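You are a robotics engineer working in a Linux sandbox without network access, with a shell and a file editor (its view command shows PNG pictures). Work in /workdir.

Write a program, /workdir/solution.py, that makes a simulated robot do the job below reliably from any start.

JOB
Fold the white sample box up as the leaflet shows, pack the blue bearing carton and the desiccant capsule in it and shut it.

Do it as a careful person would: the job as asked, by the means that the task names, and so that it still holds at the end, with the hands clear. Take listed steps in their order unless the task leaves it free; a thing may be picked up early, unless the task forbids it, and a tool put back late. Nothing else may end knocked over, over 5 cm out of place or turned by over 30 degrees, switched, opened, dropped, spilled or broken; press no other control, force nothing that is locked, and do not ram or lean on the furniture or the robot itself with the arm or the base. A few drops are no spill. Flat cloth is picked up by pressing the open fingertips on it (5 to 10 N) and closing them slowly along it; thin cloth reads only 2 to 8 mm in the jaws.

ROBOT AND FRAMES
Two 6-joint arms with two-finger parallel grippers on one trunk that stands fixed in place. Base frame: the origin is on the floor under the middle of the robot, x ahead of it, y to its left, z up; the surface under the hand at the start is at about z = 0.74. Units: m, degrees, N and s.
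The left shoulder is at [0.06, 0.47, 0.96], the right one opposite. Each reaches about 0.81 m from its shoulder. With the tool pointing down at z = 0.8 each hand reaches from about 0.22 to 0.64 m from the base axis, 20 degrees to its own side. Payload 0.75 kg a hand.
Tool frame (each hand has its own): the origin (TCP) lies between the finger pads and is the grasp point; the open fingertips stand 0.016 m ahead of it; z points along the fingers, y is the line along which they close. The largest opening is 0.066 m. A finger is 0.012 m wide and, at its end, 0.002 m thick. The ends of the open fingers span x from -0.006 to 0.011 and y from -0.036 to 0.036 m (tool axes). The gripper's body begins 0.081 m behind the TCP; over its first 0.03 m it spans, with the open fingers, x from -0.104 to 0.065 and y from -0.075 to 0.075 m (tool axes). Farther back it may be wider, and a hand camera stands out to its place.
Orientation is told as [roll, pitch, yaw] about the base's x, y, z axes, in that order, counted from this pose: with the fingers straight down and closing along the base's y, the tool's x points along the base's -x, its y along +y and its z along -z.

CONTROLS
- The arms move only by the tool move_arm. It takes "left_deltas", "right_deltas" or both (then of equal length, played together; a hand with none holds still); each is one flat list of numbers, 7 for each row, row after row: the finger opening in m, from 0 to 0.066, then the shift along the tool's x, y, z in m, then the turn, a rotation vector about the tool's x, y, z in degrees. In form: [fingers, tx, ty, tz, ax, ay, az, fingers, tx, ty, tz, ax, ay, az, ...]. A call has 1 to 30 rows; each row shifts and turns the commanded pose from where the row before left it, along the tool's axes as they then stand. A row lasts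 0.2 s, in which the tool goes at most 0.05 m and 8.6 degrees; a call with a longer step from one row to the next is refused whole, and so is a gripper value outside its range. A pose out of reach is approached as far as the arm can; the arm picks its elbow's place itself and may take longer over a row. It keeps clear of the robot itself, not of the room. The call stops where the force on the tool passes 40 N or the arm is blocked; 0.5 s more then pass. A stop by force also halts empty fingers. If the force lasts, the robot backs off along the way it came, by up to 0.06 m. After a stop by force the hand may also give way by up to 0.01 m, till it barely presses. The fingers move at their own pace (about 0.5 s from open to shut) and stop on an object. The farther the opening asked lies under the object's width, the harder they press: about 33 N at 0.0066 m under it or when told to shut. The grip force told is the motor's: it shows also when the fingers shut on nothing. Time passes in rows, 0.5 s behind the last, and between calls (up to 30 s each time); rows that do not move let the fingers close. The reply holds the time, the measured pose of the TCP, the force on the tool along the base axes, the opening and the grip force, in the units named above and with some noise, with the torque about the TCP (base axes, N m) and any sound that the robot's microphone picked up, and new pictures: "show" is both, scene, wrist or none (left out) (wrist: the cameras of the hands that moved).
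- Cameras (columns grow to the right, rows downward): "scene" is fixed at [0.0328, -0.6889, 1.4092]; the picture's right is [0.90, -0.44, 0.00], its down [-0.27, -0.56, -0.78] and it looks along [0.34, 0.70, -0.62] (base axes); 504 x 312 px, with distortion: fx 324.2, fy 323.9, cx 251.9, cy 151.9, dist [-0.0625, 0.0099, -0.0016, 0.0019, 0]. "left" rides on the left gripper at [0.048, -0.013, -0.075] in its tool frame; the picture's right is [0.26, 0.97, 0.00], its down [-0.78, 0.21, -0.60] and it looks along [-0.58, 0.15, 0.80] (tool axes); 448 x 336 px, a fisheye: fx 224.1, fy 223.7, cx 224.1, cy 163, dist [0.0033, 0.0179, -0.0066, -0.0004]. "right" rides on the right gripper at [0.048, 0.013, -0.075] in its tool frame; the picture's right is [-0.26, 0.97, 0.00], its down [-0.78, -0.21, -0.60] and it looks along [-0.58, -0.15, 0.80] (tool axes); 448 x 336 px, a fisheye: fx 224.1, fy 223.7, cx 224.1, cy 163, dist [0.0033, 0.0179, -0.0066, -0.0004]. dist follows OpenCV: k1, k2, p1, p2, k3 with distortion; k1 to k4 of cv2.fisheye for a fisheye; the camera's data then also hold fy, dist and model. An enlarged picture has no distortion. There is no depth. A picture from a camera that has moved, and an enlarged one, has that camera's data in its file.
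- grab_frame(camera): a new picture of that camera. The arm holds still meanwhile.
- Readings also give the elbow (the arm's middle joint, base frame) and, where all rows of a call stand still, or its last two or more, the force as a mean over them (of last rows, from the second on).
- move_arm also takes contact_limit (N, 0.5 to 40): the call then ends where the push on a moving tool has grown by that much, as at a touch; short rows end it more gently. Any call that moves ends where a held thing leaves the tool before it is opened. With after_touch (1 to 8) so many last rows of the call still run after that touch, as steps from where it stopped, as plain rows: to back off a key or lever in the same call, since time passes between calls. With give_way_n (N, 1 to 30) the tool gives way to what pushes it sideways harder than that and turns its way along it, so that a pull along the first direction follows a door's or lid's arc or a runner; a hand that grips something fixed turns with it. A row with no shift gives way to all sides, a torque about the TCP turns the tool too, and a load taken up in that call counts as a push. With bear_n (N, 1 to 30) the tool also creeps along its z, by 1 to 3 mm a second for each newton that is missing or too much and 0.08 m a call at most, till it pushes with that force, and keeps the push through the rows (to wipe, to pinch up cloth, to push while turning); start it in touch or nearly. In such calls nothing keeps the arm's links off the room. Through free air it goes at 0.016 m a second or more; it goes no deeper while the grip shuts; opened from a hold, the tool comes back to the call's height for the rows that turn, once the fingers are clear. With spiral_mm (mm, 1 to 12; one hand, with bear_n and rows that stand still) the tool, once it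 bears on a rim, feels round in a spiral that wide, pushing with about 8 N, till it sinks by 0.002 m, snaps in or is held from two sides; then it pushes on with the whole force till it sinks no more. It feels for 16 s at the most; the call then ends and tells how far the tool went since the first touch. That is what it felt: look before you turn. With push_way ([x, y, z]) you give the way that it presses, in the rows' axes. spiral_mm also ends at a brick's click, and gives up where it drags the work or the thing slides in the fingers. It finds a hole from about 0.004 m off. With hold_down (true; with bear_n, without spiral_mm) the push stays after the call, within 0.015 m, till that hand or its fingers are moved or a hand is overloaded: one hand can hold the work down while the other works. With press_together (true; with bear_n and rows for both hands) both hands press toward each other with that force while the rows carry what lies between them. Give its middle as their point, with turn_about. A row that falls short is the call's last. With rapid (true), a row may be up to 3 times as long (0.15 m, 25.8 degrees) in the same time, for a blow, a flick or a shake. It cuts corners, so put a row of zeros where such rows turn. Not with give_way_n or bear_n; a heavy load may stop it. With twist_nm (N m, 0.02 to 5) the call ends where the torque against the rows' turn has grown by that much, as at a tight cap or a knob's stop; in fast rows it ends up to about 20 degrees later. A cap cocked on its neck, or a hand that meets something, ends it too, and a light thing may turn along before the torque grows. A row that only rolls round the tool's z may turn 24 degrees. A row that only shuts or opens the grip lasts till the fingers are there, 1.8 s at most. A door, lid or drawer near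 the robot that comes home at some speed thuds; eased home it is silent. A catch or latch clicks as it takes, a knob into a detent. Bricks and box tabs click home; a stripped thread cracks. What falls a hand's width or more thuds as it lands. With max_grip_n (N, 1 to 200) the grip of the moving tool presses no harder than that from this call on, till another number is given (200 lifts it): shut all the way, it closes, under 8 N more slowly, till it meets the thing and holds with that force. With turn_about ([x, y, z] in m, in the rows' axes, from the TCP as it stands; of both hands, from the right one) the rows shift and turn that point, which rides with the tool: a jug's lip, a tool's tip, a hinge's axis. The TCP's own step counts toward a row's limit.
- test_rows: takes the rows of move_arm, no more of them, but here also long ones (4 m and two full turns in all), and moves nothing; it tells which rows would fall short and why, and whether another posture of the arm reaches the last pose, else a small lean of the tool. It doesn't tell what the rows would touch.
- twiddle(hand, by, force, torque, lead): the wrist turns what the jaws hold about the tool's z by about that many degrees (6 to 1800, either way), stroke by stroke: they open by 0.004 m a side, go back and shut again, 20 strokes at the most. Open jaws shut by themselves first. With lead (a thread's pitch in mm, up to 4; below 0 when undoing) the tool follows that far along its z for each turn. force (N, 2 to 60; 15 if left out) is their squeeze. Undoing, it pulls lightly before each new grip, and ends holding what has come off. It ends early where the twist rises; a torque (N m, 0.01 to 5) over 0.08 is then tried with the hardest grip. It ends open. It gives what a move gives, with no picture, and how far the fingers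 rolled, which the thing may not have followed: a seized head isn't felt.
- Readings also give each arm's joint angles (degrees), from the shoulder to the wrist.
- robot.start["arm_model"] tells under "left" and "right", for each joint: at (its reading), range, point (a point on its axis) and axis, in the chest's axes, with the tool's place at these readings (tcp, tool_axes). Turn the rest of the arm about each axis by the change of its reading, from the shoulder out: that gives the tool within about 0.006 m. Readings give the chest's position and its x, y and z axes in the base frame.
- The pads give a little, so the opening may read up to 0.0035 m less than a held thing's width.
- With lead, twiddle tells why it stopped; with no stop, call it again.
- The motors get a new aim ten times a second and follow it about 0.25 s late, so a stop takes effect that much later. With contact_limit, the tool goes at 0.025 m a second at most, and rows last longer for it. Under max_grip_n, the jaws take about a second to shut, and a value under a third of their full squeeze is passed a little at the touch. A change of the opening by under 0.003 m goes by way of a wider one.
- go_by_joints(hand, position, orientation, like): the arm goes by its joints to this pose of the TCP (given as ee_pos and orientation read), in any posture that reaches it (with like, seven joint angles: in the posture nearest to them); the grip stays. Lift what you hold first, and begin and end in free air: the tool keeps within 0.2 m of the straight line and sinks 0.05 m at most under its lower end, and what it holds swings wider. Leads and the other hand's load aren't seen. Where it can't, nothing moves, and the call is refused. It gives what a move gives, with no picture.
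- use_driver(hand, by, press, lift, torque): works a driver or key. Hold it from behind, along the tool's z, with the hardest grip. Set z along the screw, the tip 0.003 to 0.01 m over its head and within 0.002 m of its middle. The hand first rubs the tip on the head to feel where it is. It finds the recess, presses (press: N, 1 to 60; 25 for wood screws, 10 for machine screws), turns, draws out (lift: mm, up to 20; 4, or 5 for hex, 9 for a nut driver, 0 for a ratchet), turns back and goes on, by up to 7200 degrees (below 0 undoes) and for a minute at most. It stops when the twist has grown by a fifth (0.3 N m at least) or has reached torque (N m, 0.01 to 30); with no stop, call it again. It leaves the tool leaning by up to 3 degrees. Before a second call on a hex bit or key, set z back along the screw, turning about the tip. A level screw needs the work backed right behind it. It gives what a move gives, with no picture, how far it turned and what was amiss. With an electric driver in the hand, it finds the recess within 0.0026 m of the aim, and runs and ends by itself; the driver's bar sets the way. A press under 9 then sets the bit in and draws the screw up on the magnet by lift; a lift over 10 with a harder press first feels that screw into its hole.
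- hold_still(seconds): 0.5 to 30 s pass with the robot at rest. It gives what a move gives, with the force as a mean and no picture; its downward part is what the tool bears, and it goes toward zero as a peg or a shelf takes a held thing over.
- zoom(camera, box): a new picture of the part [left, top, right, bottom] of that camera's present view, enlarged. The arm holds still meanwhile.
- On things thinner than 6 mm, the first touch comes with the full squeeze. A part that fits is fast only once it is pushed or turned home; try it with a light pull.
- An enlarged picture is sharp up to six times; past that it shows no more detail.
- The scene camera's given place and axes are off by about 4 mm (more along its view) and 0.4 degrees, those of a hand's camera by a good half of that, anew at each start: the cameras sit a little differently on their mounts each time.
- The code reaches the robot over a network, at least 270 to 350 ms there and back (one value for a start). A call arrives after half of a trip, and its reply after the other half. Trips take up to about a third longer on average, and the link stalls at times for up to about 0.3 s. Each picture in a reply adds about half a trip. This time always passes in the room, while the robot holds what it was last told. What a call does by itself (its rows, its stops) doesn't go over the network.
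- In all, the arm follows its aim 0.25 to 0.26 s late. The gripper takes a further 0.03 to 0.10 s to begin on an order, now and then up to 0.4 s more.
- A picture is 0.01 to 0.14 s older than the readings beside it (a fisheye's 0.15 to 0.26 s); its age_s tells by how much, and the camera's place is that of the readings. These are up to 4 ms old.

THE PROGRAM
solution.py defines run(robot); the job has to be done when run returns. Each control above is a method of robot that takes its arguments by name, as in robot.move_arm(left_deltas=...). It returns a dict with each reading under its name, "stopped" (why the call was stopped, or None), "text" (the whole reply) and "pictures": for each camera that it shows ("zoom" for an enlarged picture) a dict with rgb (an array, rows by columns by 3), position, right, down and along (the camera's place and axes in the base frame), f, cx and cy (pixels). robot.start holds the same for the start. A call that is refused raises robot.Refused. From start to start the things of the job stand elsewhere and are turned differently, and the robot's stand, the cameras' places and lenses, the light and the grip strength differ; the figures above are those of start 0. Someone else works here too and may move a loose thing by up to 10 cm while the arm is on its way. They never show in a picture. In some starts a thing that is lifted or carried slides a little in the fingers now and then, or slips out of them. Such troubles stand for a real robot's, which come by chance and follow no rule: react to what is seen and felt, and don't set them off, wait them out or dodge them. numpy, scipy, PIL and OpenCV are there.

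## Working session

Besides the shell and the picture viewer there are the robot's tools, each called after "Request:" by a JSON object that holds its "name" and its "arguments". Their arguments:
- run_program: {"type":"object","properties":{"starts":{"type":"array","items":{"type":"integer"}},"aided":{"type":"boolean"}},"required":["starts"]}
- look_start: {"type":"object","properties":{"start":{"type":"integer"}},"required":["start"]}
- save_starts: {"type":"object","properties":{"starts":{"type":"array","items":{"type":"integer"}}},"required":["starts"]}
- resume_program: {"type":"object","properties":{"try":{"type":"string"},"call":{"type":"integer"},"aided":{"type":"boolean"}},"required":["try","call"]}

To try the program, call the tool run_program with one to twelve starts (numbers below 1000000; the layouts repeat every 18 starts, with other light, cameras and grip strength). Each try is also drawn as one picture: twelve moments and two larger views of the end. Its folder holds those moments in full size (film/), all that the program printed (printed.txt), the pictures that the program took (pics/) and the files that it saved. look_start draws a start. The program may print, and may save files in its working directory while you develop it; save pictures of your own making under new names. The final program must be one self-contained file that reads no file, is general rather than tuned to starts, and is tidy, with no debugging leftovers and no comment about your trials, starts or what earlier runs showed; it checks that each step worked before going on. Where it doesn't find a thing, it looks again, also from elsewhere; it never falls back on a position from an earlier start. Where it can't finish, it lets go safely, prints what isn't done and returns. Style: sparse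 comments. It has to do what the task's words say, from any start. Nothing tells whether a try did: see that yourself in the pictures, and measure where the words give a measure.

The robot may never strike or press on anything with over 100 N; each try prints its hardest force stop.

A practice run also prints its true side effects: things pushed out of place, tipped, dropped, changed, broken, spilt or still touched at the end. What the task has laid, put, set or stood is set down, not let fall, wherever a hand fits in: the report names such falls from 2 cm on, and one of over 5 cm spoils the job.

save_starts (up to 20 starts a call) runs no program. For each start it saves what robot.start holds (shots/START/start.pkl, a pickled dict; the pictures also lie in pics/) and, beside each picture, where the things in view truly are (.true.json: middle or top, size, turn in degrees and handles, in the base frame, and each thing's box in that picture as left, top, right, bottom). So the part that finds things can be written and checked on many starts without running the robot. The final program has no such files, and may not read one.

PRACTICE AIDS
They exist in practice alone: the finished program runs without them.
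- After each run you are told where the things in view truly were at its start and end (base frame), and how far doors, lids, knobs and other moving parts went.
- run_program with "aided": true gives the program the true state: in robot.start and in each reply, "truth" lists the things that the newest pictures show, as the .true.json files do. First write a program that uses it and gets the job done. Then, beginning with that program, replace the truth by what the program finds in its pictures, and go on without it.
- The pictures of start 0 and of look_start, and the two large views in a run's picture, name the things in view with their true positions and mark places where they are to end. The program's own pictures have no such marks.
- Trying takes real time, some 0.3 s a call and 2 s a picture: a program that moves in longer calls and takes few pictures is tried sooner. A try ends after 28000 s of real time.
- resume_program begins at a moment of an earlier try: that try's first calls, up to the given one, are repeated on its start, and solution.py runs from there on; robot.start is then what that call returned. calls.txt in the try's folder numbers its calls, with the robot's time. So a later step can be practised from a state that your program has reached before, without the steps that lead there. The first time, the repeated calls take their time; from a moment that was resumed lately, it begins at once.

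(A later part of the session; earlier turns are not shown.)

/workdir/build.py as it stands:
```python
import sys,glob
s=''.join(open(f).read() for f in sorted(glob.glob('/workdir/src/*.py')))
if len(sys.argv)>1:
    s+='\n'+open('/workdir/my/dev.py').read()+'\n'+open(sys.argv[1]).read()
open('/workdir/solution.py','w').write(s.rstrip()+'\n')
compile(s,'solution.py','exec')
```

```bash
cd /workdir; cat src/10_kin.py src/20_model.py src/30_cam.py
```

```text
"""Fold the sample box as its leaflet shows, pack the carton and the capsule, and shut it."""
import copy
import re
from collections import namedtuple
from itertools import cycle

import cv2
import numpy as np
from scipy.ndimage import map_coordinates
from scipy.spatial import ConvexHull
from scipy.spatial.transform import Rotation as Rot

MM = 0.001
DEG = np.pi / 180
TABLE = 0.74
PLATE_EDGE, PLATE_TOP = 0.18, 0.833
WORK_SPAN = (0.205, 0.485)
OPEN = 0.066
HANDS = ("left", "right")
TIP = np.array([3.8, 0, 16.0]) * MM
EX, EY, EZ = np.eye(3)


class Trouble(Exception):
    pass


# ---------------------------------------------------------------- geometry

def vec(*v):
    return np.array(v, float)


def unit(v):
    return np.asarray(v, float) / (np.linalg.norm(v) + 1e-12)


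def rx(a):
    c, s = np.cos(a), np.sin(a)
    return np.array([[1, 0, 0], [0, c, -s], [0, s, c]])


def ry(a):
    c, s = np.cos(a), np.sin(a)
    return np.array([[c, 0, s], [0, 1, 0], [-s, 0, c]])


def rz(a):
    c, s = np.cos(a), np.sin(a)
    return np.array([[c, -s, 0], [s, c, 0], [0, 0, 1]])


def rotation(v):
    return cv2.Rodrigues(np.asarray(v, float))[0]


def rotvec(R):
    return Rot.from_matrix(R).as_rotvec()


def wrap(a, period=2 * np.pi):
    return (a + period / 2) % period - period / 2


DOWN = np.diag([-1.0, 1.0, -1.0])


def aim(yaw, lean_x=0.0, lean_y=0.0):
    """Tool axes: turned by yaw, the fingers then swung toward +x and +y (all in degrees)."""
    return rotation(vec(lean_y, -lean_x, 0) * DEG) @ rz(yaw * DEG) @ DOWN


# ---------------------------------------------------------------- arm kinematics

UPPER, FORE, WRIST = np.hypot(0.06, 0.3), 0.3, 0.2
UPPER_BEND = np.arctan2(0.06, 0.3)
LINK_TO_TOOL = np.array([[0, 0, 1.0], [0, 1, 0], [-1, 0, 0]])
SHOULDER = {"left": vec(0.06, 0.47, 0.96), "right": vec(0.06, -0.47, 0.96)}
JOINT_RANGE = np.array([[-170, 170], [-100, 66], [17, 174], [-170, 170], [6, 122], [-170, 170]]) * DEG


def forward(hand, q):
    """TCP, tool axes, and the axis and a point of each joint."""
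    A = rz(q[0])
    shoulder = SHOULDER[hand]
    elbow = shoulder + (A @ ry(q[1] + UPPER_BEND))[:, 2] * UPPER
    B = A @ ry(q[1] + q[2] - np.pi / 2)
    wrist = elbow + B[:, 0] * FORE
    C = B @ rx(q[3])
    D = C @ ry(q[4])
    axes = np.array([A[:, 2], A[:, 1], A[:, 1], B[:, 0], C[:, 1], D[:, 0]])
    points = np.array([shoulder, shoulder, elbow, wrist, wrist, wrist])
    return wrist + D[:, 0] * WRIST, D @ rx(q[5]) @ LINK_TO_TOOL, axes, points


def inverse(hand, p, R):
    """Joint angles with the elbow up; the arm is stretched toward a pose that is too far."""
    d = p - R[:, 2] * WRIST - SHOULDER[hand]
    heading, out = np.arctan2(d[1], d[0]), np.hypot(d[0], d[1])
    span = np.clip(np.hypot(out, d[2]), 0.05, UPPER + FORE - 1e-6)
    lift = np.arctan2(out, d[2]) - np.arccos((UPPER ** 2 + span ** 2 - FORE ** 2) / (2 * UPPER * span)) - UPPER_BEND
    bend = np.pi - np.arccos((UPPER ** 2 + FORE ** 2 - span ** 2) / (2 * UPPER * FORE)) + UPPER_BEND
    M = (rz(heading) @ ry(lift + bend - np.pi / 2)).T @ R @ LINK_TO_TOOL.T
    return vec(heading, lift, bend, np.arctan2(M[1, 0], -M[2, 0]), np.arccos(np.clip(M[0, 0], -1, 1)),
               np.arctan2(M[0, 1], M[0, 2]))


def in_range(q):
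    return bool(np.all(q >= JOINT_RANGE[:, 0]) and np.all(q <= JOINT_RANGE[:, 1]))


# ---------------------------------------------------------------- the blank
# Box frame: origin on the table under the middle of the floor panel, y toward the rolled front wall,
# x toward the "far" side wall. Outlines are in mm, anticlockwise.

HALF = 1.4 * MM


def mirrored(points):
    return [(-x, y) for x, y in points[::-1]]


def both_halves(points):
    return points + mirrored(points)


def make_panels():
    """name: (parent, point on the hinge, hinge axis, outline)"""
    panels = {
        "floor": (None, (0, 0), (1, 0), both_halves([(76.5, -81.6), (76.5, 81.6)])),
        "front": ("floor", (0, 81.6), (1, 0), both_halves([(76.5, 81.6), (77.8, 87.7), (77.8, 131.7), (73.6, 131.7)])),
        "top": ("front", (0, 130.7), (1, 0), both_halves([(73.6, 131.7), (73.5, 137.4)])),
        "inner": ("top", (0, 137.4), (1, 0), both_halves(
            [(73.5, 137.4), (70.7, 185.9), (59.7, 185.9), (57.5, 188.9), (26.6, 188.9), (24.2, 185.9)])),
        "back": ("floor", (0, -81.6), (-1, 0), both_halves([(72.4, -131.2), (76.2, -131.2), (76.2, -81.6)])),
        "lid": ("back", (0, -130.7), (-1, 0), both_halves(
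            [(67, -284.6), (72.4, -284.6), (72.4, -277.5), (72.4, -137.5), (72.4, -131.2)])),
        "flap": ("lid", (0, -283.6), (-1, 0), both_halves([(55.1, -324.7), (67, -284.6)])),
    }
    for side, s in (("far", 1), ("near", -1)):
        flip = list if s > 0 else mirrored
        panels[side] = ("floor", (76.5 * s, 0), (0, -s), flip(
            [(76.5, -79), (80.2, -79), (123.3, -79), (125.2, -79), (125.2, 79), (123.3, 79), (80.2, 79), (76.5, 79)]))
        panels[side + " front ear"] = (side, (0, 78.2), (1, 0), flip(
            [(80.2, 79), (123.3, 79), (123.3, 119.5), (113.4, 139.3), (80.2, 139.3)]))
        panels[side + " back ear"] = (side, (0, -78.2), (-1, 0), flip(
            [(80.2, -134.2), (113.3, -134.2), (123.3, -114.3), (123.3, -79), (80.2, -79)]))
        panels[side + " wing"] = ("lid", (71.9 * s, 0), (0, -s), flip(
            [(72.4, -277.5), (112.6, -261), (112.6, -181.8), (104.9, -166.2), (96.7, -153.5), (88, -144),
             (80, -138.7), (72.4, -137.5)]))
    return {name: (parent, vec(*pivot, 0) * MM, vec(*axis, 0), np.array(outline) * MM)
            for name, (parent, pivot, axis, outline) in panels.items()}


PANELS = make_panels()
NAMES = list(PANELS)
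HINGES = NAMES[1:]
SLOTS = [np.array([(a, 73.7), (a, 78.7), (b, 78.7), (b, 73.7)]) * MM for a, b in ((23.5, 60.6), (-60.6, -23.5))]


def within(outline, p):
    return cv2.pointPolygonTest((outline / MM).astype(np.float32), (float(p[0] / MM), float(p[1] / MM)), False) > 0


def sample_edges(step=4 * MM):
    """Points along all outlines: panel, place, outward normal, and the panel across a crease (-1 at a cut)."""
    found = []
    for k, name in enumerate(NAMES):
        for outline in [PANELS[name][3]] + (SLOTS if name == "floor" else []):
            for a, b in zip(outline, np.roll(outline, -1, 0)):
                length = np.linalg.norm(b - a)
                if length < 7 * MM:
                    continue
                along = (b - a) / length
                out = vec(along[1], -along[0])
                n = max(1, int((length - 3 * MM) / step))
                for s in (np.arange(n) + 0.5) / n * (length - 3 * MM) + 1.5 * MM:
                    p = a + s * along
                    across = [j for j, m in enumerate(NAMES) if j != k and within(PANELS[m][3], p + out * 0.6 * MM)]
                    found.append((k, [*p, 0], [*out, 0], across[0] if across else -1))
    return [np.array(column) for column in zip(*found)]


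EDGE_PANEL, EDGE_POINT, EDGE_OUT, EDGE_ACROSS = sample_edges()


class Box:
    """Place of the box on the table and the angle of each crease (degrees)."""

    def __init__(self, x=0.0, y=0.0, yaw=0.0, angles=None):
        self.x, self.y, self.yaw = x, y, yaw
        self.angles = dict.fromkeys(HINGES, 0.0) | (angles or {})

    def copy(self, angles=None):
        return Box(self.x, self.y, self.yaw, self.angles | (angles or {}))

    @property
    def R(self):
        return rz(self.yaw)

    @property
    def rolled(self):
        """The front wall springs half open unless the inner wall holds it."""
        return self.angles["front"] > 78

    def at(self, x, y, z):
        """A point given in mm in the box frame, in the base frame."""
        return vec(self.x, self.y, TABLE) + self.R @ vec(x, y, z) * MM

    def local(self, p):
        return self.R.T @ (p - vec(self.x, self.y, TABLE)) / MM

    def frames(self):
        """For each panel, what carries a point of the flat blank's mid-plane to the base frame."""
        frames = {"floor": (self.R, vec(self.x, self.y, TABLE + HALF))}
        for name in HINGES:
            parent, pivot, axis, _ = PANELS[name]
            R, t = frames[parent]
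            turn = rotation(axis * self.angles[name] * DEG)
            frames[name] = (R @ turn, t + R @ (pivot - turn @ pivot))
        return frames


# ---------------------------------------------------------------- cameras

class View:
    """A picture with its lens and the camera's pose (columns of R: right, down, along)."""

    def __init__(self, picture):
        self.rgb = np.asarray(picture["rgb"])
        self.size = vec(self.rgb.shape[1], self.rgb.shape[0])
        self.focal = vec(picture["f"], picture.get("fy", picture["f"]))
        self.centre = vec(picture["cx"], picture["cy"])
        self.model, self.dist = picture.get("model"), picture.get("dist")
        self.told_p = np.array(picture["position"], float)
        self.told_R = Rot.from_matrix(np.array([picture[k] for k in ("right", "down", "along")]).T).as_matrix()
        self.p, self.R = self.told_p, self.told_R
        self.hand = self.q = None
        self.span, self.tone = WORK_SPAN, None
        self.white = cv2.GaussianBlur(self.rgb.min(2).astype(np.float32), (0, 0), 0.6)

    def lens(self, c):
        x, y, z = c[..., 0], c[..., 1], c[..., 2]
        if self.model == "fisheye":
            r = np.hypot(x, y) + 1e-12
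            t = np.minimum(np.arctan2(r, z), 1.5)
            k, t2 = self.dist, t * t
            s = t * (1 + t2 * (k[0] + t2 * (k[1] + t2 * (k[2] + t2 * k[3])))) / r
            a, b = x * s, y * s
        else:
            z = np.maximum(z, 1e-3)
            a, b = x / z, y / z
            if self.dist is not None:
                k1, k2, p1, p2, k3 = self.dist
                r2 = np.minimum(a * a + b * b, 2.0)
                g = 1 + r2 * (k1 + r2 * (k2 + r2 * k3))
                a, b = (a * g + 2 * p1 * a * b + p2 * (r2 + 2 * a * a),
                        b * g + p1 * (r2 + 2 * b * b) + 2 * p2 * a * b)
        return np.stack([a, b], -1) * self.focal + self.centre

    def project(self, points):
        return self.lens((points - self.p) @ self.R)

    def rays(self, pixels):
        d = (np.asarray(pixels, float).reshape(-1, 2) - self.centre) / self.focal
        if self.model == "fisheye":
            r = np.hypot(d[:, 0], d[:, 1]) + 1e-12
            t, k = r.copy(), self.dist
            for _ in range(8):
                t2 = t * t
                t = r / (1 + t2 * (k[0] + t2 * (k[1] + t2 * (k[2] + t2 * k[3]))))
            c = np.c_[d * (np.sin(t) / r)[:, None], np.cos(t)]
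        else:
            if self.dist is not None:
                d = cv2.undistortPoints(d[:, None], np.eye(3), np.asarray(self.dist, float))[:, 0]
            c = np.c_[d, np.ones(len(d))]
        return c @ self.R.T

    def on_plane(self, pixels, z):
        d = self.rays(pixels)
        return self.p + d * ((z - self.p[2]) / np.minimum(d[:, 2], -1e-3))[:, None]

    def shows(self, pixels, margin=3):
        ok = np.all((pixels > margin) & (pixels < self.size - 1 - margin), -1)
        if self.model == "fisheye":
            ok &= np.linalg.norm((pixels - self.centre) / self.focal, axis=-1) < 1.03
        return ok

    def sample(self, pixels, image=None):
        image = self.white if image is None else image
        return map_coordinates(image, [pixels[..., 1], pixels[..., 0]], order=1, mode="nearest")


def image_normals(view, points, along, outward):
    pixels = view.project(points)
    t = view.project(points + along * 1e-4) - pixels
    n = np.stack([t[:, 1], -t[:, 0]], 1) / (np.linalg.norm(t, axis=1)[:, None] + 1e-12)
    return pixels, n * np.where(((view.project(points + outward * 1e-4) - pixels) * n).sum(1) < 0, -1, 1)[:, None]


def steepest_fall(view, pixels, normals, reach):
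    """Along each normal: offset of the steepest fall in whiteness, and the values before and behind it."""
    steps = np.arange(-reach - 3, reach + 3.01, 0.5)
    line = pixels[:, None] + steps[None, :, None] * normals[:, None]
    value = view.sample(line)
    fall = value[:, :-4] - value[:, 4:]
    i, k = np.arange(len(pixels)), fall[:, 4:-4].argmax(1) + 4
    a, b, c = fall[i, k - 1], fall[i, k], fall[i, k + 1]
    offset = steps[k + 2] + 0.5 * np.clip(0.5 * (a - c) / np.minimum(a - 2 * b + c, -1e-6), -1, 1)
    ok = view.shows(line[:, 0]) & view.shows(line[:, -1]) & (b >= a) & (b >= c)
    return offset, value[i, k - 1], value[i, k + 7], b * ok


def jacobian(f, x, steps):
    base = f(x)
    return base, np.stack([(f(x + np.eye(len(x))[k] * s) - base) / s for k, s in enumerate(steps)], -1)


def flat_outline(box):
    cut = EDGE_ACROSS < 0
    R, t = box.frames()["floor"]
    return (EDGE_POINT[cut] + EZ * HALF) @ R.T + t, EDGE_OUT[cut] @ R.T


def outline_score(view, white, inner, outer):
    """How well bright card inside and darker table outside bear out an outline, given in camera axes."""
    a, b = view.lens(inner), view.lens(outer)
    ok = view.shows(a) & view.shows(b)
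    a, b = [np.clip(np.rint(u), 0, view.size - 1).astype(int) for u in (a, b)]
    card, table = white[a[..., 1], a[..., 0]], white[b[..., 1], b[..., 0]]
    return (np.clip(card - table, -20, 40) * (ok & (table > 0.25 * card))).sum(-1)


def locate_camera(view, box, spread):
    """Moves the view's pose onto the flat blank's outline; gives the information matrix of the fit, or None."""
    points, out = flat_outline(box)
    white = cv2.GaussianBlur(view.white, (0, 0), 1.5)
    inner, outer = [(points[::4] + out[::4] * d - view.p) @ view.R for d in (-6 * MM, 6 * MM)]
    grid, rolls = np.arange(-spread, spread + 0.1, 0.6), np.arange(-spread, spread + 0.1, 2.0)
    turns = Rot.from_rotvec(np.stack(np.meshgrid(grid, grid, rolls), -1).reshape(-1, 3) * DEG).as_matrix()
    view.R = view.R @ turns[outline_score(view, white, inner @ turns, outer @ turns).argmax()]
    p0, R0 = view.p, view.R
    weak = np.diag(1 / vec(*[0.03] * 3, *[0.2] * 3) ** 2)
    for reach in (8, 6, 4, 3, 2, 2, 2):
        pixels, normals = image_normals(view, points, np.cross(EZ, out), out)
        offset, card, table, fall = steepest_fall(view, pixels, normals, reach)
        ok = (fall > 12) & (table > 0.22 * card) & (card > 110)
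        if ok.sum() < 80:
            return None
        P, n = points[ok], normals[ok]
        _, J = jacobian(lambda x: (view.lens((P - view.p - x[:3]) @ rotation(x[3:]) @ view.R) * n).sum(1),
                        np.zeros(6), [1e-5] * 6)
        x, r = np.zeros(6), offset[ok]
        drift = np.r_[view.p - p0, rotvec(view.R @ R0.T)]
        for _ in range(6):
            w = 1 / (1 + ((r - J @ x) / max(0.4, reach / 5)) ** 2)
            info = (J.T * w) @ J
            x = np.linalg.solve(info + weak, (J.T * w) @ r - weak @ drift)
        view.p, view.R = view.p + x[:3], rotation(x[3:]) @ view.R
    return info if (np.abs(r - J @ x) < 0.6).sum() > max(80, 0.7 * len(r)) else None


def finger_outline(gap):
    """Points on the outline of the fingers' ends as the hand's camera sees it: place, direction, outward side."""
    lines = (((-0.8, 0, 16), (1, 0, 0), (0, -1, 0), np.linspace(2, 7.7, 8)),
             ((-0.8, 0, 16), (-0.352, 0.094, -1), (-1, -1, 0), np.linspace(3, 20, 10)),
             ((8.9, 2.7, 16), (0.205, 0.417, -1), (1, 0, 1), np.linspace(3, 20, 10)))
    found = [(((vec(*a) + vec(*d) * t) * MM + EY * gap / 2) * m, unit(d) * m, unit(out) * m)
             for m in (vec(1, 1, 1), vec(1, -1, 1)) for a, d, out, ts in lines for t in ts]
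    return [np.array(column) for column in zip(*found)]


def locate_fingers(view):
    """Where the point between the open fingertips lies in the axes of the hand's camera, or None."""
    p, R = forward(view.hand, view.q)[:2]
    eye = copy.copy(view)
    eye.p, eye.R = R.T @ (view.told_p - p), R.T @ view.told_R
    eye.white = 255 - cv2.GaussianBlur(view.rgb.max(2).astype(np.float32), (0, 0), 0.6)
    points, along, out = finger_outline(OPEN)
    normals = image_normals(eye, points, along, out)[1]
    grid = np.stack(np.meshgrid(*[np.arange(-9, 9.1) * MM] * 3), -1).reshape(-1, 3)
    u = eye.lens((points - eye.p - grid[:, None]) @ eye.R)
    eye.p = eye.p + grid[np.clip(eye.sample(u - 2 * normals) - eye.sample(u + 2 * normals), -10, 40).sum(1).argmax()]
    for reach in (3, 2, 2):
        offset, _, _, fall = steepest_fall(eye, eye.project(points), normals, reach)
        _, J = jacobian(lambda x: (eye.lens((points - eye.p - x) @ eye.R) * normals).sum(1), np.zeros(3), [1e-5] * 3)
        w = (fall > 15) / (1 + (offset / reach * 2) ** 2)
        eye.p = eye.p + np.linalg.solve((J.T * w) @ J + np.eye(3), (J.T * w) @ offset)
    return (TIP - eye.p) @ eye.R if ((fall > 15) & (np.abs(offset) < 0.6)).sum() >= 46 else None


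class Calibration:
    """Offsets of the joints' readings and of the cameras' mounts, fitted to sightings of the flat blank."""

    ARM_PRIOR = np.r_[vec(1.5, 1, 1, 3, 2.5, 3) * DEG, [2.5 * MM] * 3, [0.3 * DEG] * 3]
    PRIOR = np.r_[ARM_PRIOR, ARM_PRIOR, [7 * MM] * 3, [0.5 * DEG] * 3]
    FLOOR = np.diag(np.r_[[0.3 * MM] * 3, [0.04 * DEG] * 3] ** 2)

    def __init__(self):
        self.x = np.zeros(30)
        self.sightings, self.tips = [], []

    def part(self, hand, x=None):
        x = self.x if x is None else x
        return {"left": x[:12], "right": x[12:24], None: x[24:]}[hand]

    def offsets(self, hand):
        return self.part(hand)[:6]

    def camera(self, view, x=None):
        c = self.part(view.hand, x)
        if view.hand is None:
            return view.told_p + c[:3], rotation(c[3:]) @ view.told_R
        p0, R0 = forward(view.hand, view.q)[:2]
        p, R = forward(view.hand, view.q + c[:6])[:2]
        return p + R @ (R0.T @ (view.told_p - p0) + c[6:9]), R @ rotation(c[9:]) @ R0.T @ view.told_R

    def place(self, view):
        view.p, view.R = self.camera(view)
        return view

    def add(self, view, box, info):
        """Takes in a camera pose found against the box and corrects the offsets and the box, unless it is at odds."""
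        weight = np.linalg.cholesky(np.linalg.inv(np.linalg.inv(info + np.eye(6)) * 0.5 ** 2 + self.FLOOR)).T
        turn = np.kron(np.eye(2), box.R)
        self.sightings.append((view, box.local(view.p) * MM, box.R.T @ view.R, weight @ turn))
        tip = locate_fingers(view) if view.hand else None
        if tip is not None:
            self.tips.append((view, tip))
        x = np.r_[self.x, box.x, box.y, box.yaw]
        for _ in range(3):
            r, J = jacobian(self.misfit, x, [1e-6] * 33)
            x = x - np.linalg.lstsq(J, r, rcond=None)[0]
        if np.abs(self.misfit(x)[-6:]).max() > 6:
            self.sightings.pop()
            return False
        self.x, (box.x, box.y, box.yaw) = x[:30], x[30:]
        return True

    def misfit(self, x):
        box, out = Box(*x[30:]), [x[:30] / self.PRIOR]
        for view, tip in self.tips:
            p, R = self.camera(view, x[:30])
            tcp, axes = forward(view.hand, view.q + self.part(view.hand, x[:30])[:6])[:2]
            out.append(((tcp + axes @ TIP - p) @ R - tip) / (0.5 * MM))
        for view, seen_p, seen_R, weight in self.sightings:
            p, R = self.camera(view, x[:30])
            turn = cv2.Rodrigues(box.R.T @ R @ seen_R.T)[0][:, 0]
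            out.append(weight @ np.r_[box.local(p) * MM - seen_p, turn])
        return np.concatenate(out)
```

```bash
cd /workdir; cat src/50_track.py src/55_items.py
```

```text
# ---------------------------------------------------------------- following the box

MAP_ORIGIN = vec(140, 335)
PLATE = block(-0.1, PLATE_EDGE, -0.7, 0.7, 0.8, PLATE_TOP)
WAYS = 16


def panel_map():
    """The index of the panel at each square mm of the flat blank, -1 beside it."""
    labels = np.full((540, 280), -1, np.int32)
    for k, name in enumerate(NAMES):
        cv2.fillPoly(labels, [np.rint((PANELS[name][3] / MM + MAP_ORIGIN) * 8).astype(np.int32)], k, shift=3)
    return labels


def hangs_on(name, hinge):
    return name is not None and (name == hinge or hangs_on(PANELS[name][0], hinge))


def rims():
    rows = [(k, *(a + (b - a) * s), 0) for k, (*_, outline) in enumerate(PANELS.values())
            for a, b in zip(outline, np.roll(outline, -1, 0)) for s in np.linspace(0, 1, int(np.linalg.norm(b - a) / 0.025) + 2)[:-1]]
    return np.array(rows)[:, 0].astype(int), np.array(rows)[:, 1:]


PANEL_MAP = panel_map()
RIM_PANEL, RIM_POINT = rims()
RIM_BREAKS = np.flatnonzero(np.diff(RIM_PANEL)) + 1
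MOVES_WITH = {hinge: np.array([hangs_on(name, hinge) for name in NAMES]) for hinge in HINGES}


def panel_hits(eye, targets, R, t):
    """For each panel and each ray from the eye to a target: how far behind the target it is hit (inf: not at all)."""
    start = np.einsum("kj,kji->ki", eye - t, R)
    rays = (targets - eye) @ R
    share = -start[:, 2:] / (rays[..., 2] + 1e-12)
    x, y = [np.clip((start[:, i:i + 1] + share * rays[..., i]) / MM + MAP_ORIGIN[i] + 0.5, 0, PANEL_MAP.shape[1 - i] - 1)
            .astype(int) for i in (0, 1)]
    hit = (PANEL_MAP[y, x] == np.arange(len(R))[:, None]) & (share > 0)
    return np.where(hit, (share - 1) * np.linalg.norm(targets - eye, axis=1), np.inf)


def stacked(box):
    frames = box.frames()
    return [np.array([frames[name][i] for name in NAMES]) for i in (0, 1)]


def carried(R, t, panel, points):
    return np.einsum("nij,nj->ni", R[panel], points) + t[panel]


def unhidden(view):
    """The pixels that neither an arm nor the robot's plate covers."""
    grid = np.stack(np.meshgrid(*map(np.arange, view.size)), -1)
    coarse = grid[1::3, 1::3]
    rays = view.rays(coarse)
    covered = np.zeros(len(rays), bool)
    for part in view.arms + [PLATE]:
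        faces = np.unique(ConvexHull(part - view.p).equations.round(6), axis=0)
        slope = faces[:, :3] @ rays.T
        distance = -faces[:, 3:] / np.where(slope == 0, 1e-9, slope)
        enter, leave = np.where(slope < 0, distance, 0).max(0), np.where(slope < 0, np.inf, distance).min(0)
        covered |= (0.01 < enter) & (enter < leave)
    covered = cv2.dilate(covered.reshape(coarse.shape[:2]).astype(np.uint8), np.ones((3, 3)))
    return view.shows(grid) & (cv2.resize(covered, grid.shape[1::-1]) == 0)


def brownness(rgb, blur):
    red, _, blue = cv2.GaussianBlur(np.log(rgb.astype(np.float32) + 15), (0, 0), blur).transpose(2, 0, 1)
    return red - blue


def open_table(view):
    """The pixels that look down on the middle of the table, where nothing but the box is white."""
    ground = view.on_plane(np.stack(np.meshgrid(*map(np.arange, view.size)), -1), TABLE).reshape(*view.clear.shape, 3)
    return view.clear & (ground[..., 0] > view.span[0]) & (ground[..., 0] < view.span[1]) & (np.abs(ground[..., 1]) < 0.45)


def table_tone(view):
    """How brown the table looks in a view, going by what is known of its camera's colour cast."""
    tones, usual = brownness(view.rgb, 1)[open_table(view)], view.tone
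    if usual is None:
        usual = np.percentile(tones, 85) if len(tones) > 500 else 0.35
    tones = tones[(tones > usual - 0.11) & (tones < usual + 0.2)]
    return np.percentile(tones, 65) if len(tones) > 500 else usual


def beside_blank(view, box):
    """The x and the tone of the points at the table's height that a view shows round the flat blank."""
    points = np.stack(np.meshgrid(np.arange(0.18, 0.48, 0.004), np.arange(-0.45, 0.36, 0.004), TABLE), -1).reshape(-1, 3)
    x, y = (((points - box.at(0, 0, 0)) @ box.R / MM)[:, :2] + MAP_ORIGIN).T
    blank = map_coordinates(cv2.dilate((PANEL_MAP >= 0).astype(np.uint8), np.ones((17, 17))), [y, x], order=0)
    pixels, unglared = view.project(points), (view.clear & (view.rgb.max(2) < 245)).astype(np.float32)
    seen = view.shows(pixels) & (view.sample(pixels, unglared) > 0.9) & (blank == 0)
    return np.c_[points[seen, 0], view.sample(pixels[seen], brownness(view.rgb, 1))]


def read_table(views, box):
    """From views of the flat blank: the table's tone in each camera, and the span of x over which there is table."""
    tones, edges = {}, np.arange(WORK_SPAN[0], 0.27, 0.002)
    votes = np.zeros(len(edges))
    for hand in {view.hand for view in views}:
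        x, brown = np.vstack([beside_blank(view, box) for view in views if view.hand == hand]).T
        if (x > 0.27).sum() > 500:
            tones[hand] = np.median(brown[x > 0.27])
            votes += (x < edges[:, None] - 0.004) @ np.where(brown < tones[hand] - 0.15, 1, -1) * (hand is not None)
    return tones, (edges[votes.argmax()], WORK_SPAN[1])


Outline = namedtuple("Outline", "panel points pixels normals faint weight")


class Edges:
    """What a view shows of white card on the tan table: its area, its brown cuts and borders, and faint steps in shade."""

    def __init__(self, view):
        self.view, self.clear, self.maps = view, view.clear, {}
        brown = brownness(view.rgb, 0.8)
        dark = -cv2.GaussianBlur(np.log(view.rgb[..., 2].astype(np.float32) + 15), (0, 0), 0.8)
        self.slopes = [cv2.Sobel(image, -1, *order, scale=1 / 8) for image in (dark, brown) for order in ((1, 0), (0, 1))]
        levels = np.array([self.levels(self.slopes, cos(a), sin(a)) for a in np.arange(WAYS) * 360 / WAYS], np.float32)
        self.fine = (levels ** 2 / (1 + levels ** 2)).reshape(-1, *brown.shape)
        red = view.rgb[..., 0]
        most = np.where(red > np.percentile(red, 99.5) - 5, np.interp(brown, [0.03, 0.08], [1, 0]), 1)
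        card = np.clip((table_tone(view) - 0.12 - brown) / 0.07, -1, most)
        pixel_mm = np.linalg.norm(view.p - (0.35, -0.07, TABLE)) / view.focal[0] / MM
        self.card = (np.where(open_table(view), card, np.minimum(card, 0)) * self.clear * pixel_mm ** 2 / 50).astype(np.float32)

    @staticmethod
    def levels(slopes, x, y):
        dark, brown = slopes[0] * x + slopes[1] * y, slopes[2] * x + slopes[3] * y
        aside = 0.6 * np.abs(slopes[0] * y - slopes[1] * x), 0.6 * np.abs(slopes[2] * y - slopes[3] * x)
        plain = np.maximum((brown - aside[1]) / 0.03, (dark - aside[0]) / 0.15 * np.clip(1 + brown / 0.02, 0, 1))
        faint = np.maximum((np.abs(brown) - aside[1]) / 0.04, (np.abs(dark) - aside[0]) / 0.04)
        return np.maximum(plain, 0), np.maximum(faint, 0)

    def evidence(self, outline, slack, pixels=None):
        """The evidence within slack pixels of each point, less what is to be had by chance thereabouts."""
        if slack not in self.maps:
            disc = cv2.getStructuringElement(cv2.MORPH_ELLIPSE, (2 * slack + 1,) * 2)
            wide = [cv2.GaussianBlur(cv2.dilate(m, disc), (0, 0), 0.3 + slack / 2) for m in self.fine]
            self.maps[slack] = np.array([(m - 0.15 - 0.6 * cv2.blur(m, (8 * slack + 15,) * 2)) * self.clear for m in wide])
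        way = np.rint(np.arctan2(*outline.normals.T[::-1]) / (2 * np.pi) * WAYS).astype(int) % WAYS
        u = np.clip(np.rint(outline.pixels if pixels is None else pixels), 0, self.view.size - 1).astype(int)
        return self.maps[slack][2 * way + outline.faint, u[..., 1], u[..., 0]]

    def area(self, R, t):
        """The card less the table that the box's silhouette covers, in units that match the edges' evidence."""
        pixels = np.rint(self.view.project(carried(R, t, RIM_PANEL, RIM_POINT)).clip(-2000, 2000) * 8).astype(np.int32)
        mask = np.zeros(self.card.shape, np.uint8)
        for rim in np.split(pixels, RIM_BREAKS):
            cv2.fillPoly(mask, [rim], 1, shift=3)
        return cv2.mean(self.card, mask)[0] * cv2.countNonZero(mask)

    def outline(self, R, t, every=1):
        """The box's edges in sight; their normals point away from the white."""
        view, k, across = self.view, EDGE_PANEL[::every], EDGE_ACROSS[::every]
        point, normal, out = carried(R, t, k, EDGE_POINT[::every]), R[k, :, 2], carried(R, 0 * t, k, EDGE_OUT[::every])
        distance = np.linalg.norm(point - view.p, axis=1)[:, None]
        ray, along = (point - view.p) / distance, np.cross(normal, out)
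        face = np.where((ray * normal).sum(1) < 0, 1, -1)[:, None]
        aside = np.cross(ray, along) * face
        length = np.linalg.norm(aside, axis=1)
        aside /= length[:, None] + 1e-9
        margin = aside * (HALF + 2 * distance / view.focal[0])
        hits = panel_hits(view.p, np.r_[point - margin, point + margin], R, t).reshape(len(R), 2, -1)
        i, cut = np.arange(len(k)), across < 0
        hits[k, :, i] = np.inf
        turned = (R[across, :, 2] * normal).sum(1) < 0.7
        ridge = ~cut & turned & (face[:, 0] < 0) & ((R[across, :, 2] * ray).sum(1) > 0)
        rim = ~cut & turned & ((R[across, :, 2] * ray).sum(1) * face[:, 0] > 0)
        hits[across[~cut], :, i[~cut]] = np.inf
        seen = (hits.min((0, 1)) > -2 * MM) & (cut | ((ridge | rim) & (face[:, 0] < 0) & (rim | (k < across))))
        on_card, open_cut = np.isfinite(hits[:, 1].min(0)), cut & ((ray * out).sum(1) < -0.25)
        flutes = seen & on_card & open_cut
        faint = (on_card & ~open_cut) | ridge
        half = np.where(cut[:, None], face * normal, np.where(rim[:, None], aside, (out - normal) * 0.7)) * HALF
        points, which = np.r_[(point + half)[seen], (point - half)[flutes]], np.r_[i[seen], i[flutes]]
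        pixels, normals = image_normals(view, points, along[which], np.r_[aside[seen], -aside[flutes]])
        return Outline(k[which], points, pixels, normals, faint[which], (every * length * np.where(faint, 0.4, 1))[which])

    def nearest(self, outline, reach):
        """For each point of an outline: how far along its normal the edge lies, and how sure that is."""
        steps = np.arange(-reach - 0.5, reach + 0.6, 0.5)
        line = outline.pixels[:, None] + steps[:, None] * outline.normals[:, None]
        plain, faint = self.levels([self.view.sample(line, s) for s in self.slopes], *outline.normals.T[..., None])
        level = np.where(outline.faint[:, None], faint, plain)
        a, b, c = level[:, :-2], level[:, 1:-1], level[:, 2:]
        sure = (b >= a) & (b > c) & self.view.sample(line[:, 1:-1], self.clear)
        sure = sure * b ** 2 / (1 + b ** 2) / (1 + (steps[1:-1] / reach) ** 2)
        best = np.arange(len(line)), sure.argmax(1)
        return (steps[1:-1] + 0.25 * (a - c) / np.minimum(a - 2 * b + c, -1e-6))[best], sure[best]


def spread(reach, step):
    return np.arange(-round(reach / step), round(reach / step) + 1) * float(step)


def angle_trials():
    """The angles to try for each crease, and for those that are bent together."""
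    trials = {(side, side + " front ear", side + " back ear"): [(a, b, b) for a in range(0, 120, 5) for b in range(0, -a // 2 - 1, -8)]
              for side in ("far", "near")}
    trials |= {(side,): [(a,) for a in range(0, 120, 4)] for side in ("far", "near")}
    trials["front", "top", "inner"] = [(a, b, b) for a in range(0, 100, 7) for b in range(0, 100, 6)]
    trials["back", "lid"] = [(a, b - a) for a in range(0, 100, 8) for b in range(0, 196, 4) if -8 < b - a < 110]
    return trials | {(h,): [(a,) for a in range(-50, 161, 5)] for h in HINGES if h.split()[-1] in ("ear", "wing", "flap")}


TRIALS = angle_trials()
LOCKED = {"far": 89.5, "near": 89.5, "far front ear": 90, "near front ear": 90, "front": 89.5, "top": 90, "inner": 90}


class Sight:
    """Fits the box to pictures taken while it stood still."""

    def __init__(self, views):
        self.views, self.edges = views, [Edges(copy.copy(view)) for view in views]
        self.heeded = np.ones(len(NAMES))

    def outlines(self, box, every=1):
        R, t = stacked(box)
        found = [(edges, edges.outline(R, t, every)) for edges in self.edges]
        return [(edges, line._replace(weight=line.weight * self.heeded[line.panel])) for edges, line in found]

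    def support(self, box, panels=NAMES):
        """The evidence for these panels' edges, and the number of their points in sight."""
        total = np.zeros(2)
        for edges, line in self.outlines(box):
            evidence, weight = edges.evidence(line, 1), line.weight * np.isin(NAMES, panels)[line.panel]
            total += evidence @ weight, (evidence != 0) @ weight
        return total

    def fits(self, box):
        evidence, count = self.support(box)
        return evidence > max(0.2 * count, 60)

    def score(self, box, slack=1, every=1):
        R, t = stacked(box)
        return sum(edges.evidence(line, slack) @ line.weight + edges.area(R, t) * self.heeded.all()
                   for edges, line in self.outlines(box, every))

    def shifts(self, box, reach, step, turn, turn_step, slack, every):
        """Scores the box shifted (mm) and turned (degrees) on the table; gives those places, the best first."""
        grid = np.stack(np.meshgrid(spread(reach, step), spread(reach, step), 0), -1).reshape(-1, 3) * MM
        yaws = box.yaw + spread(turn, turn_step) * DEG
        scores = [sum(edges.evidence(line, slack, edges.view.project(line.points + grid[:, None])) @ line.weight
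                      for edges, line in self.outlines(Box(box.x, box.y, yaw, box.angles), every)) for yaw in yaws]
        return np.concatenate([grid + (box.x, box.y, yaw) for yaw in yaws])[np.argsort(-np.concatenate(scores))]

    def search(self, box, reach, turn):
        """The likely places for the box within that many mm and degrees, the best first."""
        places = []
        for place in self.shifts(box, reach, 10, turn, 4, 5, 7)[:400]:
            if len(places) < 5 and all(np.linalg.norm((place - other) * (1, 1, 0.1)) > 0.02 for other in places):
                places.append(place)
        found = [box] + [Box(*place, box.angles) for place in places]
        for search in ((15, 3, 6, 1.5, 2, 4), (3, 1, 1, 0.5, 1, 4)):
            found = [Box(*self.shifts(b, *search)[0], box.angles) for b in found]
        scores = np.array([self.score(b) - min(np.hypot(b.x - box.x, b.y - box.y) / 0.002, 15) for b in found])
        likely = []
        for k in np.argsort(-scores):
            if scores[k] >= scores.max() - 40 and all(np.hypot(found[k].x - b.x, found[k].y - b.y) > 0.005 for b in likely):
                likely.append(found[k])
        return likely[:3]

    def refine(self, box, prior, doubt):
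        """Pulls the box, and a little the cameras, onto the edges; gives it and each angle's standard error."""
        n = 3 + len(HINGES)
        sigma = np.r_[0.03, 0.03, 0.3, [doubt[h] * DEG for h in HINGES], np.tile([1.5 * MM] * 3 + [0.3 * DEG] * 3, len(self.edges))]
        for reach in (4, 3, 2, 2):
            (R, t), rows = stacked(box), []
            for v, (edges, line) in enumerate(self.outlines(box)):
                view, P = edges.view, line.points
                offset, sure = edges.nearest(line, reach)
                G = np.stack([((view.project(P + e * 1e-5) - line.pixels) * line.normals).sum(1) for e in np.eye(3)], 1) / 1e-5
                J = np.zeros((len(P), len(sigma)))
                J[:, :2], J[:, 2] = G[:, :2], np.cross(P - t[0], G)[:, 2]
                for j, hinge in enumerate(HINGES, 1):
                    pivot, axis = R[j] @ PANELS[hinge][1] + t[j], R[j] @ PANELS[hinge][2]
                    J[:, 2 + j] = np.cross(P - pivot, G) @ axis * MOVES_WITH[hinge][line.panel]
                J[:, n + 6 * v:n + 6 * v + 6] = -np.c_[G, np.cross(P - view.p, G)]
                rows.append((J, offset, sure * line.weight))
            J, offset, weight = map(np.concatenate, zip(*rows))
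            drift = np.r_[0, 0, 0, [(box.angles[h] - prior.angles[h]) * DEG for h in HINGES],
                          np.ravel([(e.view.p - v.p, rotvec(e.view.R @ v.R.T)) for e, v in zip(self.edges, self.views)])]
            x = np.zeros(len(sigma))
            for _ in range(4):
                w = 0.25 * weight / (1 + ((offset - J @ x) / (reach / 3)) ** 2)
                info = (J.T * w) @ J + np.diag(sigma ** -2)
                x = np.linalg.solve(info, (J.T * w) @ offset - drift / sigma ** 2)
            box = Box(*(x[:3] + (box.x, box.y, box.yaw)), {h: box.angles[h] + a / DEG for h, a in zip(HINGES, x[3:])})
            for edges, change in zip(self.edges, x[n:].reshape(-1, 6)):
                edges.view.p, edges.view.R = edges.view.p + change[:3], rotation(change[3:]) @ edges.view.R
        return box, dict(zip(HINGES, np.sqrt(np.diag(np.linalg.inv(info)))[3:] / DEG))

    def scan(self, box, chain, prior, doubt):
        """Tries all angles of some creases; gives the best box and its lead over any fit that differs from it."""
        first_tells = chain[0] in ("far", "near") or (chain[0] == "front" and prior.rolled)
        telling = np.isin(NAMES, chain[:1] if first_tells else chain)[RIM_PANEL]

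        def rim(b):
            return carried(*stacked(b), RIM_PANEL, RIM_POINT)

        def apart(a, b):
            return np.linalg.norm(rim(a) - rim(b), axis=1)[telling].max() > 9 * MM

        def worth(b, slack=1, every=1):
            return self.score(b, slack, every) - sum(min(abs(b.angles[h] - prior.angles[h]) / doubt[h], 3) * 2 for h in chain)

        trials = [box.copy(dict(zip(chain, angles))) for angles in TRIALS[chain]]
        rivals = []
        for trial in sorted((b for b in trials if rim(b)[:, 2].min() > TABLE - 8 * MM), key=lambda b: -worth(b, 3, 3)):
            if len(rivals) < 2 + len(chain) and all(apart(trial, other) for other in rivals):
                rivals.append(trial)
        fits = []
        for rival in rivals + [box]:
            fit = self.refine(rival, prior.copy({h: rival.angles[h] for h in chain}), doubt)[0]
            fits.append((worth(fit), fit))
        top, best = max(fits, key=lambda fit: fit[0])
        return best, min([top - value for value, fit in fits if apart(fit, best)] + [np.inf])

    def settle(self, box, prior, hinges, doubt):
        """Finds the angles of the worked creases and of any other that does not fit; also tells if the first is sure."""
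        leads = {}
        for chain in TRIALS:
            evidence, count = self.support(box, chain)
            amiss = count > 8 and evidence < 0.12 * count and doubt[chain[0]] > 1 and "ear" not in "".join(chain[1:])
            if amiss or (set(chain) <= set(hinges) and chain[0] not in leads):
                box, lead = self.scan(box, chain, prior, doubt)
                leads = dict.fromkeys(chain, lead) | leads
                prior = prior.copy({h: box.angles[h] for h in chain})
        box, errors = self.refine(box, prior, doubt)
        return self.score(box), box, self.fits(box), all(leads[h] > 7 and errors[h] < 4 for h in hinges[:1])


def track(prior, views, hinges, reach=110, turn=28):
    """The box as the views show it after these creases were worked (None if they don't), and whether that is sure."""
    sight = Sight(views)
    locked = LOCKED if prior.rolled and "front" not in hinges else {}
    prior = prior.copy(locked)
    doubt = {h: 25 if h in hinges else 0.5 if h in locked else 6 for h in HINGES}
    sight.heeded = 1 - 0.9 * np.any([MOVES_WITH[h] for h in hinges] + [np.zeros(len(NAMES))], 0)
    places = [sight.refine(place, prior, dict.fromkeys(HINGES, 2))[0] for place in sight.search(prior, reach, turn)]
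    places += [prior] * all(np.hypot(place.x - prior.x, place.y - prior.y) > 0.004 for place in places)
    sight.heeded = np.ones(len(NAMES))
    _, box, fits, sure = max((sight.settle(place, prior, hinges, doubt) for place in places), key=lambda found: found[0])
    return (box, sure) if fits else (None, False)


def find_blank(view):
    """Searches the whole table for the flat blank."""
    sight = Sight([view])
    box = sight.search(Box(0.4, -0.05), 280, 180)[0]
    box = sight.refine(box, box, dict.fromkeys(HINGES, 0.1))[0]
    return Box(box.x, box.y, wrap(box.yaw)) if sight.fits(box) else None


# ---------------------------------------------------------------- finding the carton and the capsule

ITEM_WIDTH = {"carton": 53, "capsule": 37}
ITEM_HEIGHT = 20 * MM


def extra_brown(view):
    """How much browner than the table each pixel is; where its red is clipped, the picture understates that."""
    excess, red = brownness(view.rgb, 0.3) - table_tone(view), view.rgb[..., 0]
    return excess * np.where((excess > 0) & (red > np.percentile(red, 99.5) - 12), 2, 1)


def tint(name, excess):
    """How far a pixel with so much extra brown has the carton's blue or the capsule's orange."""
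    return np.clip((-excess - 0.5) / 0.2 if name == "carton" else (excess - 0.15) / 0.15, 0, 1)


def from_above(view, images, centre, reach, z, step=1):
    """Images of a view as seen from above on a level plane: rows along y, columns along x, step mm apart."""
    x, y = np.meshgrid(*[spread(reach, step) * MM + c for c in centre[:2]])
    pixels = view.project(np.stack([x, y, np.full_like(x, z)], -1))
    return [view.sample(pixels, image.astype(np.float32)) * view.shows(pixels) for image in images]


def stencils(name, yaw, slant):
    """Where the thing shows its colour, and its whole shape, on the plane of its top; its foot is shifted by slant (mm)."""
    def filled(points):
        mask = np.zeros((101, 101), np.uint8)
        return cv2.fillConvexPoly(mask, cv2.convexHull(np.rint((points + 50) * 16).astype(np.int32)), 255, cv2.LINE_AA, 4) / np.float32(255)

    half = ITEM_WIDTH[name] / 2 - 0.7
    if name == "capsule":
        top = np.array([(cos(a), sin(a)) for a in range(0, 360, 10)]) * half
        return [filled(np.r_[top, top + slant * 0.25])] * 2
    top, label = [block(*ends, -half, half, 0, 0)[:, :2] @ rz(yaw)[:2, :2].T for ends in ((-half, half), (-22.5, 8))]
    shape = filled(np.r_[top, top + slant])
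    return shape * (1 - filled(label)), shape


def locate_item(name, view, near, in_sight=0.45):
    """The thing's place and turn (x, y, yaw) within 40 mm of a point, if that share of it shows there; else None."""
    def under(image, mask):
        return cv2.matchTemplate(image.astype(np.float32), mask, cv2.TM_CCORR)

    excess, clear = from_above(view, (extra_brown(view), view.clear), near, 90, TABLE + ITEM_HEIGHT)
    on_card = np.median((excess * clear)[55:-55, 55:-55]) < -0.15
    colour = tint(name, excess + 0.2 * (on_card and name == "capsule")) * clear
    print_size = 11 if name == "carton" else 21
    colour = cv2.morphologyEx(colour, cv2.MORPH_CLOSE, cv2.getStructuringElement(cv2.MORPH_ELLIPSE, (print_size,) * 2)) * clear
    thing = np.maximum(colour, np.clip((np.abs(excess) - 0.1) / 0.12, 0, 1) * clear) + 0.7 * (1 - clear)
    best = vec(*near[:2], 0)
    for step, count in ((6, 30), (1, 5)) if name == "carton" else ((1, 0), (1, 0)):
        slant, fits = (view.p - vec(*best[:2], 0))[:2] * ITEM_HEIGHT / (view.p[2] - TABLE) / MM, []
        for yaw in best[2] + spread(step * count, step) * DEG:
            painted, shape = stencils(name, yaw, slant)
            hit, seen, stray = under(colour, painted), under(clear, painted), under(colour, cv2.dilate(shape, np.ones((21, 21))))
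            overlap = hit / (seen + stray - hit + 0.1 * painted.sum()) * (seen > 0.45 * painted.sum())
            overlap *= under(thing, shape) / shape.sum() * (under(clear, shape) > in_sight * shape.sum())
            j, i = np.unravel_index(overlap.argmax(), overlap.shape)
            fits.append((overlap[j, i], near[0] + (i - 40) * MM, near[1] + (j - 40) * MM, yaw))
        overlap, *best = max(fits)
    return vec(*best) if overlap > {"carton": 0.42, "capsule": 0.58}[name] else None


def spot_item(name, views, last=None):
    """Looks for the thing where it last was and all over the table, in one view after the other."""
    middle = vec(0.42, 0.01)
    for view in views:
        found = None if last is None else locate_item(name, view, last)
        if found is not None and np.linalg.norm((found - last)[:2]) < 0.012:
            return found
        colour, = from_above(view, [tint(name, extra_brown(view)) * view.clear], middle, 480, TABLE + ITEM_HEIGHT, 4)
        colour[:, np.abs(spread(480, 4)) > 280] = 0
        colour = cv2.GaussianBlur(colour, (0, 0), 4) - cv2.GaussianBlur(colour, (0, 0), 12)
        for _ in range(3):
            j, i = np.unravel_index(colour.argmax(), colour.shape)
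            found = locate_item(name, view, middle + (vec(i, j) * 4 - 480) * MM, 0.75) if colour[j, i] > 0.02 else None
            if found is not None and abs(found[1] - middle[1]) < 0.48:
                return found
            cv2.circle(colour, (int(i), int(j)), 12, 0, -1)
    return None


def bare_table(spot, views, item):
    """Whether a view shows nothing but table round a spot, save for the thing that is to go there."""
    x, y = np.meshgrid(*[spread(48, 3) * MM + c for c in spot])
    disc = (np.hypot(x - spot[0], y - spot[1]) < 0.048) & (np.hypot(x - item[0], y - item[1]) > 0.065)
    for view in views:
        brown, clear = from_above(view, (brownness(view.rgb, 1) - table_tone(view), view.clear), spot, 48, TABLE, 3)
        seen = disc & (clear > 0.9)
        if seen.sum() >= 0.8 * disc.sum() and (np.abs(brown) > 0.15)[seen].sum() <= 0.03 * disc.sum():
            return True
    return False
```

```bash
cd /workdir; python3 build.py; awk 'length>140' solution.py | wc -l; wc solution.py; cp -r src my/src_111
```

```text
3
  1988  13251 100688 solution.py
```

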